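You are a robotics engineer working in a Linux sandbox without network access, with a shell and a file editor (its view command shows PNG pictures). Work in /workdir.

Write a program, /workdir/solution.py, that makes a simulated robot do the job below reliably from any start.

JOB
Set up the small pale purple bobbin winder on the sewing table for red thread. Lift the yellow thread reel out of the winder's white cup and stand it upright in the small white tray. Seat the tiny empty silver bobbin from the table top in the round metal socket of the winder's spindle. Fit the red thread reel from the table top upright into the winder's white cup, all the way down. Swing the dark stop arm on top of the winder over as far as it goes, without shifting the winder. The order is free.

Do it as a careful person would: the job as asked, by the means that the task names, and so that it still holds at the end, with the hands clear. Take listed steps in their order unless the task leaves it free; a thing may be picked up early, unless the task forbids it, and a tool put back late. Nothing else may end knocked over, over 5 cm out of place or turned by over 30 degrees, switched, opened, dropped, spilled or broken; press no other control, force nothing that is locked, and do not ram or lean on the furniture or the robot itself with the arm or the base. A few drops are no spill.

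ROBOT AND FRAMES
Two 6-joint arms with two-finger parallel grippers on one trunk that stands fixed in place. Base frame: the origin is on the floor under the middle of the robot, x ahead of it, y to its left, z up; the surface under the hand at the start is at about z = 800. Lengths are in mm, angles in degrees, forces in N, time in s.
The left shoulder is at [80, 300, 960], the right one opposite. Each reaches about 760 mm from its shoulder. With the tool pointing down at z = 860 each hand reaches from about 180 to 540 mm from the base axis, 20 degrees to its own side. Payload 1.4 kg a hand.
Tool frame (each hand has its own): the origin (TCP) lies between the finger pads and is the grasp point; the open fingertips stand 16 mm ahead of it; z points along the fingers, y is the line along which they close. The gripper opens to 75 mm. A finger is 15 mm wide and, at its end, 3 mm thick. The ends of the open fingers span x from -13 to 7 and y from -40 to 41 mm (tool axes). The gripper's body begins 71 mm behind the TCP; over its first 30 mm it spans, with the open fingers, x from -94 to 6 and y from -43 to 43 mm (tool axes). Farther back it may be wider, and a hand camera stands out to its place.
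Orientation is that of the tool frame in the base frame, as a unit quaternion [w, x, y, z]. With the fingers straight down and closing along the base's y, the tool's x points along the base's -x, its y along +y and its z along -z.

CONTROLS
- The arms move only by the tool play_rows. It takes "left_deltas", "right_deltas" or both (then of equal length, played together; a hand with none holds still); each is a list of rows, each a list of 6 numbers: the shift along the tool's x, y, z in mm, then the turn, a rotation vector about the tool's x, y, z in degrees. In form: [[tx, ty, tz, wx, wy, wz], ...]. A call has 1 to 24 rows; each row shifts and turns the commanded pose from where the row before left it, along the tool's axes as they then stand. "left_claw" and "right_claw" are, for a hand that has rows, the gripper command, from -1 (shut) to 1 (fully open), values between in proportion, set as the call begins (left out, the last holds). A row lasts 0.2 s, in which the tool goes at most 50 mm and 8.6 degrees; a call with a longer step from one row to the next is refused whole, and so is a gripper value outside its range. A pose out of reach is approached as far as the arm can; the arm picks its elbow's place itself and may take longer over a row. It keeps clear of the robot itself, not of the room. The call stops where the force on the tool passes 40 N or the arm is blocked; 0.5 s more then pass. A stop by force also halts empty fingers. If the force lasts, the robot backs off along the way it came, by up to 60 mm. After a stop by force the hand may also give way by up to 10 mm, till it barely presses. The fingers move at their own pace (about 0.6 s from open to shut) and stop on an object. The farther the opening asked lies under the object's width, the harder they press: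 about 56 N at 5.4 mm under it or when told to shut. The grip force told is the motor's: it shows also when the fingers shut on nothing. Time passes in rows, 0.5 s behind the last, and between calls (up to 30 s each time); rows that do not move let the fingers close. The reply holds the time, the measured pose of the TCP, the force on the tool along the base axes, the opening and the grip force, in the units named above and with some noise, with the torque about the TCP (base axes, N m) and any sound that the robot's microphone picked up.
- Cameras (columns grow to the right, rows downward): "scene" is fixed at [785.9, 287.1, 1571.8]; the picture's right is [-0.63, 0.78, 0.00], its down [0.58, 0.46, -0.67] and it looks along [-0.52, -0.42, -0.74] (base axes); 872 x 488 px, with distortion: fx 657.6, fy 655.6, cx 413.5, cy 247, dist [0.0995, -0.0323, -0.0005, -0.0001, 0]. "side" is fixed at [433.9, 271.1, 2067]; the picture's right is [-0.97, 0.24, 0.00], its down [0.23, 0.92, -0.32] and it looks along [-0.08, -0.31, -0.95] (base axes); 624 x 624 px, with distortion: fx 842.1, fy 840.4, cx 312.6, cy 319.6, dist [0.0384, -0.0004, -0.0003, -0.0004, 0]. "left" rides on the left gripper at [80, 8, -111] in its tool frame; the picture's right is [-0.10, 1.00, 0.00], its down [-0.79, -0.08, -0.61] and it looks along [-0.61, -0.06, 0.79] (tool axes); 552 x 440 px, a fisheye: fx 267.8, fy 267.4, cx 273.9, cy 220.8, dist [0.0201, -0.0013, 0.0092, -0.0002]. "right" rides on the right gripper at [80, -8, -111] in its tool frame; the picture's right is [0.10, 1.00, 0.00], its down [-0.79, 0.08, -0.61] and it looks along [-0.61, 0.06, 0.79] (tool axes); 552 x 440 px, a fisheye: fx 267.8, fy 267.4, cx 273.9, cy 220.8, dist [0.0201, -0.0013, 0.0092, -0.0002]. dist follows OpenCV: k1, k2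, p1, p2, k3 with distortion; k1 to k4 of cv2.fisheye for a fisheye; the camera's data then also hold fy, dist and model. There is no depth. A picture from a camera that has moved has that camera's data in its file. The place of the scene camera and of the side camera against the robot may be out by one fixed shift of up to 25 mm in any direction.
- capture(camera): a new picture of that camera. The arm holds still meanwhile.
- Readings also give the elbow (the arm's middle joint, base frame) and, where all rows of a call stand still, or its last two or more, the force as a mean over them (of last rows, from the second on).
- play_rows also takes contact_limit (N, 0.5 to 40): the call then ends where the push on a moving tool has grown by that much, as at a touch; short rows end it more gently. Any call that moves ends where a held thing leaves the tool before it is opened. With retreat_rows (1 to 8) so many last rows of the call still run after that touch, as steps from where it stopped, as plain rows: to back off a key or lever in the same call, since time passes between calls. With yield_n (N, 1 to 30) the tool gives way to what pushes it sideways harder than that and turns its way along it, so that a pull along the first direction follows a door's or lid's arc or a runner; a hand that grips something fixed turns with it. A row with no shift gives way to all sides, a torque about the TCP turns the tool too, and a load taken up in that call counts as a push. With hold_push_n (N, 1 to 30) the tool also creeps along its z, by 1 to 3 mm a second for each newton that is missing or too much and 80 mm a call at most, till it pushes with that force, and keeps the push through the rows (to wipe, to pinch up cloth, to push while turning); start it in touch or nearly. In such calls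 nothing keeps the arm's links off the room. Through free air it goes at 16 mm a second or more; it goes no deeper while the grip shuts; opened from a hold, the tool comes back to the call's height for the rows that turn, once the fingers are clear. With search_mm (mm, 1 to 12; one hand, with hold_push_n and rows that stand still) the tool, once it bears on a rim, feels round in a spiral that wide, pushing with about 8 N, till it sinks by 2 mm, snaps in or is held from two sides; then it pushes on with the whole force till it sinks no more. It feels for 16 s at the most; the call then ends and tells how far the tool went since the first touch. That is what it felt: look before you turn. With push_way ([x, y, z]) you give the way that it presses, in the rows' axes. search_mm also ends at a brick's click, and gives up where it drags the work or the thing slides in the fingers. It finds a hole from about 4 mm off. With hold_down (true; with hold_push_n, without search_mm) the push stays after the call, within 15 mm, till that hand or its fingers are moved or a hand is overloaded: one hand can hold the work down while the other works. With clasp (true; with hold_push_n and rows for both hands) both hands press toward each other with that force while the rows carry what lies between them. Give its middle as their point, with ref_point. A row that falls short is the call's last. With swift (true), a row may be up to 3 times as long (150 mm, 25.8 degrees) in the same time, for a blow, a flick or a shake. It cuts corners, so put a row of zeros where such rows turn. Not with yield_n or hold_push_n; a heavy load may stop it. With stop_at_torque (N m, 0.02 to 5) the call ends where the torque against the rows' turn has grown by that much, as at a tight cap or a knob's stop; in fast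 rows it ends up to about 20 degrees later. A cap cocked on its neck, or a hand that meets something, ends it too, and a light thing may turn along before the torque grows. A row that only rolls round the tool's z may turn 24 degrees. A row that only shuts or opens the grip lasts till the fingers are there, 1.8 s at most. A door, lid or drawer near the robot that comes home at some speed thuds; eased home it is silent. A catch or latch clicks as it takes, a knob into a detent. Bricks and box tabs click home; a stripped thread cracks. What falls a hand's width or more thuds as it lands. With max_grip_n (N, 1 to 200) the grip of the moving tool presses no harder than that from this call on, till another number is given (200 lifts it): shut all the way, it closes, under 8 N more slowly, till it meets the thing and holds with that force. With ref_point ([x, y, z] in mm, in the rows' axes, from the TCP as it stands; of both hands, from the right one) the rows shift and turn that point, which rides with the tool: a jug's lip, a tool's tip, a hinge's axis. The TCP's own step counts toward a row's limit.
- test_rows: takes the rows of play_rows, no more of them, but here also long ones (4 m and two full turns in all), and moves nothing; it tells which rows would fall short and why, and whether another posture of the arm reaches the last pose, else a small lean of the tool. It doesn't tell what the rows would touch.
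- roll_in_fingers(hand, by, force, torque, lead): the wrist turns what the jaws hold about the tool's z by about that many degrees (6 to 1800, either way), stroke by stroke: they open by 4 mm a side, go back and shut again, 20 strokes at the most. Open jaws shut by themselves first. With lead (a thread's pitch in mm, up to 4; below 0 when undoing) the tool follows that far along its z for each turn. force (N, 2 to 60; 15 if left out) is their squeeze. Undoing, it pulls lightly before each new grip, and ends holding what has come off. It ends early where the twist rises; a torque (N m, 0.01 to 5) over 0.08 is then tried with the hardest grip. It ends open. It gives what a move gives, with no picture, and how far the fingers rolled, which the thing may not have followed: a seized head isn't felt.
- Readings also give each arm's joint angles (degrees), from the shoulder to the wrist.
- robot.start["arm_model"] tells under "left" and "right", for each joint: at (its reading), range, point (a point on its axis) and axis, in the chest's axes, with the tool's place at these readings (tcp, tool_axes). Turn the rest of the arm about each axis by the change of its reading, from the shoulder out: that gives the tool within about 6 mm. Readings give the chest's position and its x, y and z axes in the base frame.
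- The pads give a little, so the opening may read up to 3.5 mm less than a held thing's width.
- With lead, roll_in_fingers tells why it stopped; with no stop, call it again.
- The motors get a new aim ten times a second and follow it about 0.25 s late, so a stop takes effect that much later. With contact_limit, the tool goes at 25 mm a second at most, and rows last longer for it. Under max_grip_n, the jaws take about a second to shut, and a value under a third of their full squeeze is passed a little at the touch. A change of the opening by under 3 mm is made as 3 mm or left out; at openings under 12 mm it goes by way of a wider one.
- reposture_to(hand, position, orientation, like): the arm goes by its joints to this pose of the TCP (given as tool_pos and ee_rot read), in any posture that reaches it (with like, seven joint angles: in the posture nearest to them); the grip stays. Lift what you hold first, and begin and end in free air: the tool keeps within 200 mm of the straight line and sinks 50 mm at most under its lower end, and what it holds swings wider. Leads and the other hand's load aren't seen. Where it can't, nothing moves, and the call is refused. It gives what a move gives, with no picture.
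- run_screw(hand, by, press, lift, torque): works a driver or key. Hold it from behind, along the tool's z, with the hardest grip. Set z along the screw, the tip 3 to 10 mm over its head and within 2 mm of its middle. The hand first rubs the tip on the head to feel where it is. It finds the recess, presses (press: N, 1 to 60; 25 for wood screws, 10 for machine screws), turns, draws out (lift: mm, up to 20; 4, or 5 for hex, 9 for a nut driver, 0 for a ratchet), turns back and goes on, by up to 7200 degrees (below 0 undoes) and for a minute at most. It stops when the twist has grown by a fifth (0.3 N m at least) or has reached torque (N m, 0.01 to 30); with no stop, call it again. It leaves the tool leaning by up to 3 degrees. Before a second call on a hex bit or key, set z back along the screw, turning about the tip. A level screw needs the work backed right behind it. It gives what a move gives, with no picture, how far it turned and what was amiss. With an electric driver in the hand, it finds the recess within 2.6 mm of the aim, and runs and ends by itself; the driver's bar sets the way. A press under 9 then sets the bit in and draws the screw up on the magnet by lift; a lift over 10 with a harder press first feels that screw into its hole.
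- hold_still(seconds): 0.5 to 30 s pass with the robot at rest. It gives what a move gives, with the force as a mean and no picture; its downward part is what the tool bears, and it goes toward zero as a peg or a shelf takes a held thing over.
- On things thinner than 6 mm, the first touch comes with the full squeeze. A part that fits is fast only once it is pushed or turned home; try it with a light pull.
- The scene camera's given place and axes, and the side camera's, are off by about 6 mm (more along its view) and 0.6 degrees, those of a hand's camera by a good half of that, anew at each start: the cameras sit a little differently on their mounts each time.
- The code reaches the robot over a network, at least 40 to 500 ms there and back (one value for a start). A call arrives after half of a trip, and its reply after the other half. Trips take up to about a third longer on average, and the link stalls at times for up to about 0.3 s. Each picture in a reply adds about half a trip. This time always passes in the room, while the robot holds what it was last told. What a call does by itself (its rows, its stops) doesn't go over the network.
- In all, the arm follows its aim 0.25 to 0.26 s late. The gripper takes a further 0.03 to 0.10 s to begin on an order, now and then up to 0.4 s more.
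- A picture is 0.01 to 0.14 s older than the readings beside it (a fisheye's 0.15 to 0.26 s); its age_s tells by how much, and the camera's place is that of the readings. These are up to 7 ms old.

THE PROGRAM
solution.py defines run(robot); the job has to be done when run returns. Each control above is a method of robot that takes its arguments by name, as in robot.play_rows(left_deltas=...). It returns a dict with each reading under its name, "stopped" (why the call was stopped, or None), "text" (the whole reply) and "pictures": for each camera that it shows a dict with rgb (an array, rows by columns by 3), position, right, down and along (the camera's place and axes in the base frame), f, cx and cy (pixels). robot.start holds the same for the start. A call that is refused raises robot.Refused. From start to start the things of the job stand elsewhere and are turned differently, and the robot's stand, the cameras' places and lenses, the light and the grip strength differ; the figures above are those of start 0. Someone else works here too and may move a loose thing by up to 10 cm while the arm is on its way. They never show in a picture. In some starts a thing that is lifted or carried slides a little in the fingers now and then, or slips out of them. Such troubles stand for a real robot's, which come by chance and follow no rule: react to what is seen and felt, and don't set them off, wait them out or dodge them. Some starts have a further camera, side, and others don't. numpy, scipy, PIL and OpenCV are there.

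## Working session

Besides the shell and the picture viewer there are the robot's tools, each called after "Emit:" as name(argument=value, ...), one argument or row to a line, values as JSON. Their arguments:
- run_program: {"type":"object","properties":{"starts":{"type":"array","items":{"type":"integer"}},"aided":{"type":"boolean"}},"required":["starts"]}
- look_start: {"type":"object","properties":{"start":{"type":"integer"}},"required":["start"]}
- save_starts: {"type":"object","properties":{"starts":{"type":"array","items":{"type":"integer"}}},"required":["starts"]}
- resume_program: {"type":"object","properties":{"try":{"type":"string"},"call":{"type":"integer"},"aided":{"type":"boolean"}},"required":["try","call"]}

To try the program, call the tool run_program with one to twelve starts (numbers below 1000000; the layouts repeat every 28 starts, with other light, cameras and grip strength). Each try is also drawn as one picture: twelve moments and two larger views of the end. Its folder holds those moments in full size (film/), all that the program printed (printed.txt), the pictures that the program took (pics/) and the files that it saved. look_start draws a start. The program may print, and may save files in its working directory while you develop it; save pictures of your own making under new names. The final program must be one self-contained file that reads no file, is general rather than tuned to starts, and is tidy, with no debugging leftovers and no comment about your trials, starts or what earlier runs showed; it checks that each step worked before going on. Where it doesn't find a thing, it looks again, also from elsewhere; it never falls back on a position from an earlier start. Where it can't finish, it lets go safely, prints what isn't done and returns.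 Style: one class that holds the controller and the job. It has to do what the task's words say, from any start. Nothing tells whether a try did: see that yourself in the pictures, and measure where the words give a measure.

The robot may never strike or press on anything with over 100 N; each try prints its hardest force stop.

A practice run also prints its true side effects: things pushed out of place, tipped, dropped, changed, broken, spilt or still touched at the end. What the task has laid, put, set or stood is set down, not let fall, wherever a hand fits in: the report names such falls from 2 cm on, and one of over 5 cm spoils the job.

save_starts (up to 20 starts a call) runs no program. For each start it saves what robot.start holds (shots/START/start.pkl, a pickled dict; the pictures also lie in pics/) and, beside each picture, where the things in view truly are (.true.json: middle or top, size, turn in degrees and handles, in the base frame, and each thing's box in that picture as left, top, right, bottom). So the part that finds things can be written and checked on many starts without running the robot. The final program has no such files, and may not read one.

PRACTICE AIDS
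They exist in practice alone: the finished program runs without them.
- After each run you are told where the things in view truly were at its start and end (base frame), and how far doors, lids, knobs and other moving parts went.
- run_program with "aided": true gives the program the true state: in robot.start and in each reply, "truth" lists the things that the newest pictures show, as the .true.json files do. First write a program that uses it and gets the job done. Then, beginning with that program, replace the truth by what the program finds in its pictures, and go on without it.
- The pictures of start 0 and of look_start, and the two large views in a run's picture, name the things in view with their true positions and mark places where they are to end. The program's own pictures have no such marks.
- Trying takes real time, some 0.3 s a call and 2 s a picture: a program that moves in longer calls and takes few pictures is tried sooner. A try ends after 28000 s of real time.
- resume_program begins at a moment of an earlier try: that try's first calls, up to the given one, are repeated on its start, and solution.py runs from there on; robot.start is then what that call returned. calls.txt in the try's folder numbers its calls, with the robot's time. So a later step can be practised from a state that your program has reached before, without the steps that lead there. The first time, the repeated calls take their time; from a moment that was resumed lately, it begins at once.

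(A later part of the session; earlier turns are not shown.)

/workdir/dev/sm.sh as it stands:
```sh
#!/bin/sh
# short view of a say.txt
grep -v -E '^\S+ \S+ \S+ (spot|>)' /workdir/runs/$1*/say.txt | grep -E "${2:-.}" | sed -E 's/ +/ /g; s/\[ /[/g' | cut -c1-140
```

Emit:
run_program(
  starts=[2,3,4,8,19,27],
)

```text
start 2: the program ran to its end; ended at 243 s after 189 calls; force stops 0; side effects: none; picture: runs/015_start2/film.png
truly, at the start (base frame, mm): thread reel middle [590.0, -35.0, 883.0], turned 90.0 degrees; bobbin tray top [420.0, -110.0, 803.0], turned 90.0 degrees; empty bobbin middle [341.0, -16.0, 806.0], turned -133.0 degrees; winder spindle top [590.0, -110.0, 858.0], turned -90.0 degrees; thread reel middle [397.0, -291.0, 828.0], turned -133.0 degrees; winder reel cup top [590.0, -35.0, 855.0], turned -90.0 degrees; bobbin winder stop arm middle [580.0, -153.0, 867.0], turned to 0.0 degrees (shut 0.0, open 25.0); sewing machine power switch middle [535.0, 190.0, 832.0], turned to -0.0 degrees (shut 0.0, open 24.0); wound bobbin middle [575.0, 350.0, 866.0], turned 90.0 degrees; bobbin winder power switch middle [520.0, -145.0, 829.0], turned to -0.0 degrees (shut 0.0, open 24.0); bobbin tray middle [420.0, -110.0, 807.0], turned 90.0 degrees; sewing machine stitch dial middle [590.0, 210.0, 940.0], turned to -60.0 degrees (shut -60.0, open 60.0); sewing machine middle [642.0, 378.0, 953.0], turned -90.0 degrees; sewing machine speed dial middle [590.0, 205.0, 1040.0], turned to -60.0 degrees (shut -60.0, open 60.0); bobbin winder spindle middle [590.0, -110.0, 858.0], turned to -0.0 degrees (shut 0.0, open 360.0); bobbin winder middle [580.0, -90.0, 834.0], turned -90.0 degrees
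truly, at the end (base frame, mm): thread reel middle [422.0, -108.0, 832.0], turned 92.0 degrees; bobbin tray top [420.0, -110.0, 803.0], turned 90.0 degrees; empty bobbin middle [591.0, -110.0, 864.0], turned -160.0 degrees; winder spindle top [590.0, -110.0, 858.0], turned -78.0 degrees; thread reel middle [588.0, -35.0, 883.0], turned -110.0 degrees; winder reel cup top [590.0, -35.0, 855.0], turned -90.0 degrees; bobbin winder stop arm middle [583.0, -141.0, 867.0], turned to 25.0 degrees (shut 0.0, open 25.0); sewing machine power switch middle [535.0, 190.0, 832.0], turned to -0.0 degrees (shut 0.0, open 24.0); wound bobbin middle [575.0, 350.0, 866.0], turned 90.0 degrees; sewing machine stitch dial middle [590.0, 210.0, 940.0], turned to -60.0 degrees (shut -60.0, open 60.0); sewing machine middle [642.0, 378.0, 953.0], turned -90.0 degrees; sewing machine speed dial middle [590.0, 205.0, 1040.0], turned to -60.0 degrees (shut -60.0, open 60.0); bobbin tray middle [420.0, -110.0, 807.0], turned 90.0 degrees; bobbin winder power switch middle [520.0, -145.0, 829.0], turned to -0.0 degrees (shut 0.0, open 24.0); sewing machine start key middle [598.0, 480.0, 975.0], slid to -0.0 (shut 0.0, open 3.0); sewing machine needle bar middle [638.0, 480.0, 917.0], slid to -0.0 (shut 0.0, open 18.0)
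truly, parts that move: bobbin winder stop arm turns from 0 (shut) to 25 (open) degrees: 0 at the start, 0 to 25 on the way, 25 at the end; sewing machine power switch turns from 0 (shut) to 24 (open) degrees: -0 at the start, -0 to -0 on the way, -0 at the end; bobbin winder power switch turns from 0 (shut) to 24 (open) degrees: -0 at the start, -0 to -0 on the way, -0 at the end; sewing machine stitch dial turns from -60 (shut) to 60 (open) degrees: -60 at the start, -60 to -60 on the way, -60 at the end; sewing machine speed dial turns from -60 (shut) to 60 (open) degrees: -60 at the start, -60 to -60 on the way, -60 at the end; bobbin winder spindle turns from 0 (shut) to 360 (open) degrees: -0 at the start, -0 to 13 on the way, 12.1 at the end; sewing machine start key slides from 0 (shut) to 3 (open) mm: -0 at the start, -0 to -0 on the way, -0 at the end; sewing machine needle bar slides from 0 (shut) to 18 (open) mm: -0 at the start, -0 to -0 on the way, -0 at the end

start 3: the program ran to its end; ended at 260 s after 243 calls; force stops 0; side effects: none; picture: runs/015_start3/film.png
truly, at the start (base frame, mm): thread reel middle [590.0, -35.0, 883.0], turned 90.0 degrees; bobbin tray top [420.0, -110.0, 803.0], turned 90.0 degrees; empty bobbin middle [503.0, 145.0, 806.0], turned 61.0 degrees; winder spindle top [590.0, -110.0, 858.0], turned -90.0 degrees; thread reel middle [345.0, -313.0, 828.0], turned 163.0 degrees; winder reel cup top [590.0, -35.0, 855.0], turned -90.0 degrees; bobbin winder stop arm middle [580.0, -153.0, 867.0], turned to 0.0 degrees (shut 0.0, open 25.0); sewing machine power switch middle [535.0, 190.0, 832.0], turned to -0.0 degrees (shut 0.0, open 24.0); wound bobbin middle [575.0, 350.0, 866.0], turned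 90.0 degrees; bobbin winder power switch middle [520.0, -145.0, 829.0], turned to -0.0 degrees (shut 0.0, open 24.0); bobbin tray middle [420.0, -110.0, 807.0], turned 90.0 degrees; sewing machine stitch dial middle [590.0, 210.0, 940.0], turned to -60.0 degrees (shut -60.0, open 60.0); sewing machine middle [642.0, 378.0, 953.0], turned -90.0 degrees; sewing machine speed dial middle [590.0, 205.0, 1040.0], turned to -60.0 degrees (shut -60.0, open 60.0); bobbin winder spindle middle [590.0, -110.0, 858.0], turned to -0.0 degrees (shut 0.0, open 360.0); sewing machine start key middle [598.0, 480.0, 975.0], slid to -0.0 (shut 0.0, open 3.0)
truly, at the end (base frame, mm): thread reel middle [423.0, -109.0, 832.0], turned 92.0 degrees; bobbin tray top [420.0, -110.0, 803.0], turned 90.0 degrees; empty bobbin middle [591.0, -110.0, 864.0], turned 36.0 degrees; winder spindle top [590.0, -110.0, 858.0], turned -90.0 degrees; thread reel middle [589.0, -36.0, 883.0], turned -168.0 degrees; winder reel cup top [590.0, -35.0, 855.0], turned -90.0 degrees; bobbin winder stop arm middle [583.0, -141.0, 867.0], turned to 25.0 degrees (shut 0.0, open 25.0); sewing machine power switch middle [535.0, 190.0, 832.0], turned to -0.0 degrees (shut 0.0, open 24.0); wound bobbin middle [575.0, 350.0, 866.0], turned 90.0 degrees; sewing machine stitch dial middle [590.0, 210.0, 940.0], turned to -60.0 degrees (shut -60.0, open 60.0); sewing machine middle [642.0, 378.0, 953.0], turned -90.0 degrees; bobbin tray middle [420.0, -110.0, 807.0], turned 90.0 degrees; sewing machine speed dial middle [590.0, 205.0, 1040.0], turned to -60.0 degrees (shut -60.0, open 60.0); bobbin winder power switch middle [520.0, -145.0, 829.0], turned to -0.0 degrees (shut 0.0, open 24.0); sewing machine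 start key middle [598.0, 480.0, 975.0], slid to -0.0 (shut 0.0, open 3.0); sewing machine needle bar middle [638.0, 480.0, 917.0], slid to -0.0 (shut 0.0, open 18.0)
truly, parts that move: bobbin winder stop arm turns from 0 (shut) to 25 (open) degrees: 0 at the start, 0 to 25 on the way, 25 at the end; sewing machine power switch turns from 0 (shut) to 24 (open) degrees: -0 at the start, -0 to -0 on the way, -0 at the end; bobbin winder power switch turns from 0 (shut) to 24 (open) degrees: -0 at the start, -0 to -0 on the way, -0 at the end; sewing machine stitch dial turns from -60 (shut) to 60 (open) degrees: -60 at the start, -60 to -60 on the way, -60 at the end; sewing machine speed dial turns from -60 (shut) to 60 (open) degrees: -60 at the start, -60 to -60 on the way, -60 at the end; bobbin winder spindle turns from 0 (shut) to 360 (open) degrees: -0 at the start, -0 to 2.4 on the way, 0.3 at the end; sewing machine start key slides from 0 (shut) to 3 (open) mm: -0 at the start, -0 to -0 on the way, -0 at the end; sewing machine needle bar slides from 0 (shut) to 18 (open) mm: -0 at the start, -0 to -0 on the way, -0 at the end
[131 v35 t141] < find red False
[134 v36 t146] < inspect red False

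start 4: the program ran to its end; ended at 217 s after 158 calls; force stops 0; side effects: none; picture: runs/015_start4/film.png
truly, at the start (base frame, mm): thread reel middle [590.0, -85.0, 883.0], turned 90.0 degrees; bobbin tray top [420.0, -160.0, 803.0], turned 90.0 degrees; empty bobbin middle [347.0, 55.0, 806.0], turned 110.0 degrees; winder spindle top [590.0, -160.0, 858.0], turned -90.0 degrees; thread reel middle [516.0, -437.0, 828.0], turned 26.0 degrees; winder reel cup top [590.0, -85.0, 855.0], turned -90.0 degrees; bobbin winder stop arm middle [580.0, -203.0, 867.0], turned to 0.0 degrees (shut 0.0, open 25.0); bobbin tray middle [420.0, -160.0, 807.0], turned 90.0 degrees; bobbin winder power switch middle [520.0, -195.0, 829.0], turned to -0.0 degrees (shut 0.0, open 24.0); wound bobbin middle [575.0, 300.0, 866.0], turned 90.0 degrees; sewing machine power switch middle [535.0, 140.0, 832.0], turned to -0.0 degrees (shut 0.0, open 24.0); bobbin winder spindle middle [590.0, -160.0, 858.0], turned to -0.0 degrees (shut 0.0, open 360.0); sewing machine stitch dial middle [590.0, 160.0, 940.0], turned to -60.0 degrees (shut -60.0, open 60.0); bobbin winder middle [580.0, -140.0, 834.0], turned -90.0 degrees; sewing machine middle [642.0, 328.0, 953.0], turned -90.0 degrees; sewing machine start key middle [598.0, 430.0, 975.0], slid to -0.0 (shut 0.0, open 3.0)
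truly, at the end (base frame, mm): thread reel middle [422.0, -160.0, 832.0], turned 90.0 degrees; bobbin tray top [420.0, -160.0, 803.0], turned 90.0 degrees; empty bobbin middle [590.0, -160.0, 864.0], turned 75.0 degrees; winder spindle top [590.0, -160.0, 858.0], turned -88.0 degrees; thread reel middle [588.0, -85.0, 883.0], turned 117.0 degrees; winder reel cup top [590.0, -85.0, 855.0], turned -90.0 degrees; bobbin winder stop arm middle [583.0, -191.0, 867.0], turned to 25.0 degrees (shut 0.0, open 25.0); wound bobbin middle [575.0, 300.0, 866.0], turned 90.0 degrees; sewing machine power switch middle [535.0, 140.0, 832.0], turned to -0.0 degrees (shut 0.0, open 24.0); bobbin tray middle [420.0, -160.0, 807.0], turned 90.0 degrees; bobbin winder power switch middle [520.0, -195.0, 829.0], turned to -0.0 degrees (shut 0.0, open 24.0); sewing machine stitch dial middle [590.0, 160.0, 940.0], turned to -60.0 degrees (shut -60.0, open 60.0); sewing machine middle [642.0, 328.0, 953.0], turned -90.0 degrees; sewing machine start key middle [598.0, 430.0, 975.0], slid to -0.0 (shut 0.0, open 3.0); sewing machine needle bar middle [638.0, 430.0, 917.0], slid to -0.0 (shut 0.0, open 18.0); bobbin winder spindle middle [590.0, -160.0, 858.0], turned to 1.5 degrees (shut 0.0, open 360.0)
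truly, parts that move: bobbin winder stop arm turns from 0 (shut) to 25 (open) degrees: 0 at the start, 0 to 25 on the way, 25 at the end; bobbin winder power switch turns from 0 (shut) to 24 (open) degrees: -0 at the start, -0 to -0 on the way, -0 at the end; sewing machine power switch turns from 0 (shut) to 24 (open) degrees: -0 at the start, -0 to -0 on the way, -0 at the end; bobbin winder spindle turns from 0 (shut) to 360 (open) degrees: -0 at the start, -0 to 1.6 on the way, 1.5 at the end; sewing machine stitch dial turns from -60 (shut) to 60 (open) degrees: -60 at the start, -60 to -60 on the way, -60 at the end; sewing machine start key slides from 0 (shut) to 3 (open) mm: -0 at the start, -0 to -0 on the way, -0 at the end; sewing machine needle bar slides from 0 (shut) to 18 (open) mm: -0 at the start, -0 to -0 on the way, -0 at the end; sewing machine speed dial turns from -60 (shut) to 60 (open) degrees: -60 at the start, -60 to -60 on the way, -60 at the end

start 8: the program ran to its end; ended at 181 s after 171 calls; force stops 0; side effects: none; picture: runs/015_start8/film.png
truly, at the start (base frame, mm): thread reel middle [590.0, -85.0, 883.0], turned 90.0 degrees; bobbin tray top [420.0, -160.0, 803.0], turned 90.0 degrees; empty bobbin middle [434.0, 74.0, 806.0], turned -15.0 degrees; winder spindle top [590.0, -160.0, 858.0], turned -90.0 degrees; thread reel middle [609.0, -293.0, 828.0], turned -131.0 degrees; winder reel cup top [590.0, -85.0, 855.0], turned -90.0 degrees; bobbin winder stop arm middle [580.0, -203.0, 867.0], turned to 0.0 degrees (shut 0.0, open 25.0); bobbin tray middle [420.0, -160.0, 807.0], turned 90.0 degrees; bobbin winder power switch middle [520.0, -195.0, 829.0], turned to -0.0 degrees (shut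 0.0, open 24.0); wound bobbin middle [575.0, 300.0, 866.0], turned 90.0 degrees; sewing machine power switch middle [535.0, 140.0, 832.0], turned to -0.0 degrees (shut 0.0, open 24.0); bobbin winder spindle middle [590.0, -160.0, 858.0], turned to -0.0 degrees (shut 0.0, open 360.0); sewing machine stitch dial middle [590.0, 160.0, 940.0], turned to -60.0 degrees (shut -60.0, open 60.0); sewing machine middle [642.0, 328.0, 953.0], turned -90.0 degrees; bobbin winder middle [580.0, -140.0, 834.0], turned -90.0 degrees; sewing machine start key middle [598.0, 430.0, 975.0], slid to -0.0 (shut 0.0, open 3.0)
truly, at the end (base frame, mm): thread reel middle [424.0, -159.0, 832.0], turned 89.0 degrees; bobbin tray top [420.0, -160.0, 803.0], turned 90.0 degrees; empty bobbin middle [591.0, -159.0, 864.0], turned -47.0 degrees; winder spindle top [590.0, -160.0, 858.0], turned -113.0 degrees; thread reel middle [588.0, -86.0, 883.0], turned -110.0 degrees; winder reel cup top [590.0, -85.0, 855.0], turned -90.0 degrees; bobbin winder stop arm middle [583.0, -191.0, 867.0], turned to 25.0 degrees (shut 0.0, open 25.0); wound bobbin middle [575.0, 300.0, 866.0], turned 90.0 degrees; sewing machine power switch middle [535.0, 140.0, 832.0], turned to -0.0 degrees (shut 0.0, open 24.0); bobbin tray middle [420.0, -160.0, 807.0], turned 90.0 degrees; bobbin winder power switch middle [520.0, -195.0, 829.0], turned to -0.0 degrees (shut 0.0, open 24.0); sewing machine stitch dial middle [590.0, 160.0, 940.0], turned to -60.0 degrees (shut -60.0, open 60.0); sewing machine middle [642.0, 328.0, 953.0], turned -90.0 degrees; sewing machine start key middle [598.0, 430.0, 975.0], slid to -0.0 (shut 0.0, open 3.0); sewing machine needle bar middle [638.0, 430.0, 917.0], slid to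 -0.0 (shut 0.0, open 18.0); sewing machine speed dial middle [590.0, 155.0, 1040.0], turned to -60.0 degrees (shut -60.0, open 60.0)
truly, parts that move: bobbin winder stop arm turns from 0 (shut) to 25 (open) degrees: 0 at the start, 0 to 25 on the way, 25 at the end; bobbin winder power switch turns from 0 (shut) to 24 (open) degrees: -0 at the start, -0 to -0 on the way, -0 at the end; sewing machine power switch turns from 0 (shut) to 24 (open) degrees: -0 at the start, -0 to -0 on the way, -0 at the end; bobbin winder spindle turns from 0 (shut) to 360 (open) degrees: -0 at the start, -23.2 to -0 on the way, -23.2 at the end; sewing machine stitch dial turns from -60 (shut) to 60 (open) degrees: -60 at the start, -60 to -60 on the way, -60 at the end; sewing machine start key slides from 0 (shut) to 3 (open) mm: -0 at the start, -0 to -0 on the way, -0 at the end; sewing machine needle bar slides from 0 (shut) to 18 (open) mm: -0 at the start, -0 to -0 on the way, -0 at the end; sewing machine speed dial turns from -60 (shut) to 60 (open) degrees: -60 at the start, -60 to -60 on the way, -60 at the end

start 19: the program ran to its end; ended at 179 s after 169 calls; force stops 0; side effects: none; picture: runs/015_start19/film.png
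truly, at the start (base frame, mm): thread reel middle [540.0, -35.0, 883.0], turned 90.0 degrees; bobbin tray top [370.0, -110.0, 803.0], turned 90.0 degrees; empty bobbin middle [385.0, 62.0, 806.0], turned 5.0 degrees; winder spindle top [540.0, -110.0, 858.0], turned -90.0 degrees; thread reel middle [463.0, -397.0, 828.0], turned 119.0 degrees; winder reel cup top [540.0, -35.0, 855.0], turned -90.0 degrees; bobbin winder stop arm middle [530.0, -153.0, 867.0], turned to 0.0 degrees (shut 0.0, open 25.0); wound bobbin middle [525.0, 350.0, 866.0], turned 90.0 degrees; sewing machine power switch middle [485.0, 190.0, 832.0], turned to -0.0 degrees (shut 0.0, open 24.0); sewing machine stitch dial middle [540.0, 210.0, 940.0], turned to -60.0 degrees (shut -60.0, open 60.0); bobbin winder power switch middle [470.0, -145.0, 829.0], turned to -0.0 degrees (shut 0.0, open 24.0); sewing machine middle [592.0, 378.0, 953.0], turned -90.0 degrees; bobbin tray middle [370.0, -110.0, 807.0], turned 90.0 degrees; sewing machine speed dial middle [540.0, 205.0, 1040.0], turned to -60.0 degrees (shut -60.0, open 60.0); bobbin winder spindle middle [540.0, -110.0, 858.0], turned to -0.0 degrees (shut 0.0, open 360.0); sewing machine start key middle [548.0, 480.0, 975.0], slid to -0.0 (shut 0.0, open 3.0)
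truly, at the end (base frame, mm): thread reel middle [377.0, -106.0, 832.0], turned 93.0 degrees; bobbin tray top [371.0, -109.0, 803.0], turned 90.0 degrees; empty bobbin middle [540.0, -110.0, 864.0], turned -15.0 degrees; winder spindle top [540.0, -110.0, 858.0], turned -106.0 degrees; thread reel middle [538.0, -35.0, 883.0], turned -148.0 degrees; winder reel cup top [540.0, -35.0, 855.0], turned -90.0 degrees; bobbin winder stop arm middle [533.0, -141.0, 867.0], turned to 25.0 degrees (shut 0.0, open 25.0); wound bobbin middle [525.0, 350.0, 866.0], turned 90.0 degrees; sewing machine power switch middle [485.0, 190.0, 832.0], turned to -0.0 degrees (shut 0.0, open 24.0); sewing machine stitch dial middle [540.0, 210.0, 940.0], turned to -60.0 degrees (shut -60.0, open 60.0); sewing machine middle [592.0, 378.0, 953.0], turned -90.0 degrees; sewing machine speed dial middle [540.0, 205.0, 1040.0], turned to -60.0 degrees (shut -60.0, open 60.0); bobbin winder power switch middle [470.0, -145.0, 829.0], turned to -0.0 degrees (shut 0.0, open 24.0); sewing machine start key middle [548.0, 480.0, 975.0], slid to -0.0 (shut 0.0, open 3.0); bobbin tray middle [371.0, -109.0, 807.0], turned 90.0 degrees; sewing machine needle bar middle [588.0, 480.0, 917.0], slid to -0.0 (shut 0.0, open 18.0)
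truly, parts that move: bobbin winder stop arm turns from 0 (shut) to 25 (open) degrees: 0 at the start, 0 to 25 on the way, 25 at the end; sewing machine power switch turns from 0 (shut) to 24 (open) degrees: -0 at the start, -0 to -0 on the way, -0 at the end; sewing machine stitch dial turns from -60 (shut) to 60 (open) degrees: -60 at the start, -60 to -60 on the way, -60 at the end; bobbin winder power switch turns from 0 (shut) to 24 (open) degrees: -0 at the start, -0 to -0 on the way, -0 at the end; sewing machine speed dial turns from -60 (shut) to 60 (open) degrees: -60 at the start, -60 to -60 on the way, -60 at the end; bobbin winder spindle turns from 0 (shut) to 360 (open) degrees: -0 at the start, -16.5 to -0 on the way, -16.5 at the end; sewing machine start key slides from 0 (shut) to 3 (open) mm: -0 at the start, -0 to -0 on the way, -0 at the end; sewing machine needle bar slides from 0 (shut) to 18 (open) mm: -0 at the start, -0 to -0 on the way, -0 at the end

start 27: the program ran to its end; ended at 195 s after 173 calls; force stops 0; side effects: none; picture: runs/015_start27/film.png
truly, at the start (base frame, mm): thread reel middle [590.0, -35.0, 883.0], turned 90.0 degrees; bobbin tray top [420.0, -110.0, 803.0], turned 90.0 degrees; empty bobbin middle [547.0, 45.0, 806.0], turned -93.0 degrees; winder spindle top [590.0, -110.0, 858.0], turned -90.0 degrees; thread reel middle [512.0, -254.0, 828.0], turned -147.0 degrees; winder reel cup top [590.0, -35.0, 855.0], turned -90.0 degrees; bobbin winder stop arm middle [580.0, -153.0, 867.0], turned to 0.0 degrees (shut 0.0, open 25.0); sewing machine power switch middle [535.0, 190.0, 832.0], turned to -0.0 degrees (shut 0.0, open 24.0); wound bobbin middle [575.0, 350.0, 866.0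], turned 90.0 degrees; bobbin winder power switch middle [520.0, -145.0, 829.0], turned to -0.0 degrees (shut 0.0, open 24.0); bobbin tray middle [420.0, -110.0, 807.0], turned 90.0 degrees; sewing machine stitch dial middle [590.0, 210.0, 940.0], turned to -60.0 degrees (shut -60.0, open 60.0); sewing machine middle [642.0, 378.0, 953.0], turned -90.0 degrees; sewing machine speed dial middle [590.0, 205.0, 1040.0], turned to -60.0 degrees (shut -60.0, open 60.0); bobbin winder spindle middle [590.0, -110.0, 858.0], turned to -0.0 degrees (shut 0.0, open 360.0); sewing machine start key middle [598.0, 480.0, 975.0], slid to -0.0 (shut 0.0, open 3.0)
truly, at the end (base frame, mm): thread reel middle [426.0, -106.0, 832.0], turned 92.0 degrees; bobbin tray top [421.0, -110.0, 803.0], turned 90.0 degrees; empty bobbin middle [591.0, -110.0, 864.0], turned -54.0 degrees; winder spindle top [590.0, -110.0, 858.0], turned -90.0 degrees; thread reel middle [588.0, -36.0, 883.0], turned -127.0 degrees; winder reel cup top [590.0, -35.0, 855.0], turned -90.0 degrees; bobbin winder stop arm middle [583.0, -141.0, 867.0], turned to 25.0 degrees (shut 0.0, open 25.0); sewing machine power switch middle [535.0, 190.0, 832.0], turned to -0.0 degrees (shut 0.0, open 24.0); wound bobbin middle [575.0, 350.0, 866.0], turned 90.0 degrees; sewing machine stitch dial middle [590.0, 210.0, 940.0], turned to -60.0 degrees (shut -60.0, open 60.0); sewing machine middle [642.0, 378.0, 953.0], turned -90.0 degrees; sewing machine speed dial middle [590.0, 205.0, 1040.0], turned to -60.0 degrees (shut -60.0, open 60.0); bobbin tray middle [421.0, -110.0, 807.0], turned 90.0 degrees; bobbin winder power switch middle [520.0, -145.0, 829.0], turned to -0.0 degrees (shut 0.0, open 24.0); sewing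 machine start key middle [598.0, 480.0, 975.0], slid to -0.0 (shut 0.0, open 3.0); sewing machine needle bar middle [638.0, 480.0, 917.0], slid to -0.0 (shut 0.0, open 18.0)
truly, parts that move: bobbin winder stop arm turns from 0 (shut) to 25 (open) degrees: 0 at the start, 0 to 25 on the way, 25 at the end; sewing machine power switch turns from 0 (shut) to 24 (open) degrees: -0 at the start, -0 to -0 on the way, -0 at the end; bobbin winder power switch turns from 0 (shut) to 24 (open) degrees: -0 at the start, -0 to -0 on the way, -0 at the end; sewing machine stitch dial turns from -60 (shut) to 60 (open) degrees: -60 at the start, -60 to -60 on the way, -60 at the end; sewing machine speed dial turns from -60 (shut) to 60 (open) degrees: -60 at the start, -60 to -60 on the way, -60 at the end; bobbin winder spindle turns from 0 (shut) to 360 (open) degrees: -0 at the start, -3.6 to -0 on the way, -0.1 at the end; sewing machine start key slides from 0 (shut) to 3 (open) mm: -0 at the start, -0 to -0 on the way, -0 at the end; sewing machine needle bar slides from 0 (shut) to 18 (open) mm: -0 at the start, -0 to -0 on the way, -0 at the end
```

```bash
cd /workdir/dev
cp p1_helpers.py p1_v015.py; cp p2_job.py p2_v015.py
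grep -n -E 'red|find' ../runs/015_start3/say.txt | sed -E 's/ +/ /g' | cut -c1-120 | head -50; for s in 2 3 4 8 19 27; do echo "== $s"; ./sm.sh 015_start$s/ 'settle|plan|SOUND|STOP' 2>/dev/null; grep -E 'settle|plan|SOUND|STOP' ../runs/015_start$s/say.txt | sed -E 's/ +/ /g' | cut -c1-100; done
```

```text
6:[17 v5 t18] spot red False 
7:[17 v5 t18] spot red False 
8:[17 v5 t18] spot red False 
9:[17 v5 t18] spot red False 
10:[17 v5 t18] spot red False 
56:[99 v24 t104] > find red
57:[101 v25 t105] spot red False 
58:[104 v26 t108] spot red False 
59:[107 v27 t112] spot red False 
60:[110 v28 t115] spot red False 
61:[113 v29 t118] spot red False 
62:[116 v30 t122] spot red False 
63:[119 v31 t126] spot red False 
64:[122 v32 t129] spot red False 
65:[125 v33 t132] spot red False 
66:[128 v34 t137] spot red False 
67:[131 v35 t141] spot red False 
68:[131 v35 t141] < find red False
69:[131 v35 t141] > inspect red
71:[134 v36 t146] track red False [592.6 -34.2 857.1] [0. 0. 0.] (0.27, 13) 
72:[134 v36 t146] < inspect red False
73:[134 v36 t146] > find red
74:[136 v37 t147] spot red False 
75:[139 v38 t152] spot red False 
76:[142 v39 t156] spot red False 
77:[145 v40 t159] spot red False 
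78:[148 v41 t162] spot red False 
79:[151 v42 t166] spot red False 
80:[154 v43 t169] spot red True [ 348. -310.2 799.9]
81:[154 v43 t169] < find red True
82:[154 v43 t169] plan red right [38. -2. 26.5]
83:[154 v43 t169] > pick red -2.04 38
84:[158 v44 t176] track red True [ 348.8 -316.3 800.1] [ 0.8 -6.1 0.2] (0.92, 68) 
85:[162 v45 t180] track red True [ 348.9 -316. 800.4] [0.1 0.3 0.3] (0.86, 64) 
86:[164 v46 t181] track red True [ 348.9 -316. 800.4] [ 0.3 0.2 -0.1] (0.88, 65) 
87:[168 v47 t185] held red w 25.0 [0.2 0.1 0.1] (0.96, 48) tip [-2.2 0. 29.5]
88:[168 v47 t185] < pick red True
89:[168 v47 t185] > put red 26.52
90:[171 v48 t191] held red w 25.0 [-0.2 0.1 -0.3] (0.64, 32) tip [-1.8 0. 29.4]
99:[191 v53 t208] < put red True
100:[191 v53 t208] > inspect red
102:[194 v54 t210] track red True [590. -36.5 857.2] [-2.6 -1.9 -0.4] (0.92, 44) 
103:[194 v54 t210] < inspect red True
136:[236 v66 t249] > inspect red
138:[239 v67 t253] track red True [590.6 -38.1 857.1] [-2.7 -2.1 -0.2] (0.96, 46) 
139:[239 v67 t253] < inspect red True
== 2
[17 v5 t22] plan bobbin right [38. 44.9 20.3]
[59 v15 t75] plan yellow right [38. 26.9 28.3]
[74 v16 t96] settle 6 [ 0.7 0.3 0.7 -0.1 0.2 0. ] True
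[117 v30 t150] plan red right [38. 2.8 27. ]
== 3
[17 v5 t18] plan bobbin right [38. 44.8 19.5]
[53 v12 t58] settle 7 [-0.2 -0.2 -1.2 0.4 0. 0.1] True
[67 v16 t70] plan yellow right [38. 26.2 27.6]
[154 v43 t169] plan red right [38. -2. 26.5]
== 4
[17 v5 t27] plan bobbin right [38. 51.3 14.3]
[49 v14 t72] plan yellow right [38. 21.6 21.3]
[80 v22 t112] plan red right [ 38. -68.4 21.8]
== 8
[17 v5 t20] plan bobbin right [38. 45. 14.8]
[43 v11 t51] settle 6 [-0. 0.2 1.2 0.1 -0.2 -0.1] True
[57 v15 t63] plan yellow right [38. 22. 21.4]
[89 v23 t97] plan red right [38. 0.7 22.1]
[113 v28 t124] settle 6 [-0. -0. 0.7 -0.1 0.2 0. ] True
== 19
[17 v5 t18] plan bobbin right [38. 47. 20.5]
[46 v11 t51] settle 8 [-0.1 -0.2 0.2 0.2 -0.3 -0. ] True
[60 v15 t63] plan yellow right [38. 27.7 30.3]
[90 v23 t94] plan red right [ 44. -64.9 27.8]
== 27
[17 v5 t19] plan bobbin right [ 44. -14.3 20.1]
[59 v16 t66] plan yellow right [38. 26.8 28.5]
[94 v24 t105] plan red right [38. 6.2 27. ]
[118 v29 t134] settle 6 [-0.9 -0. -1.5 -0.2 0.2 -0.1] True
```

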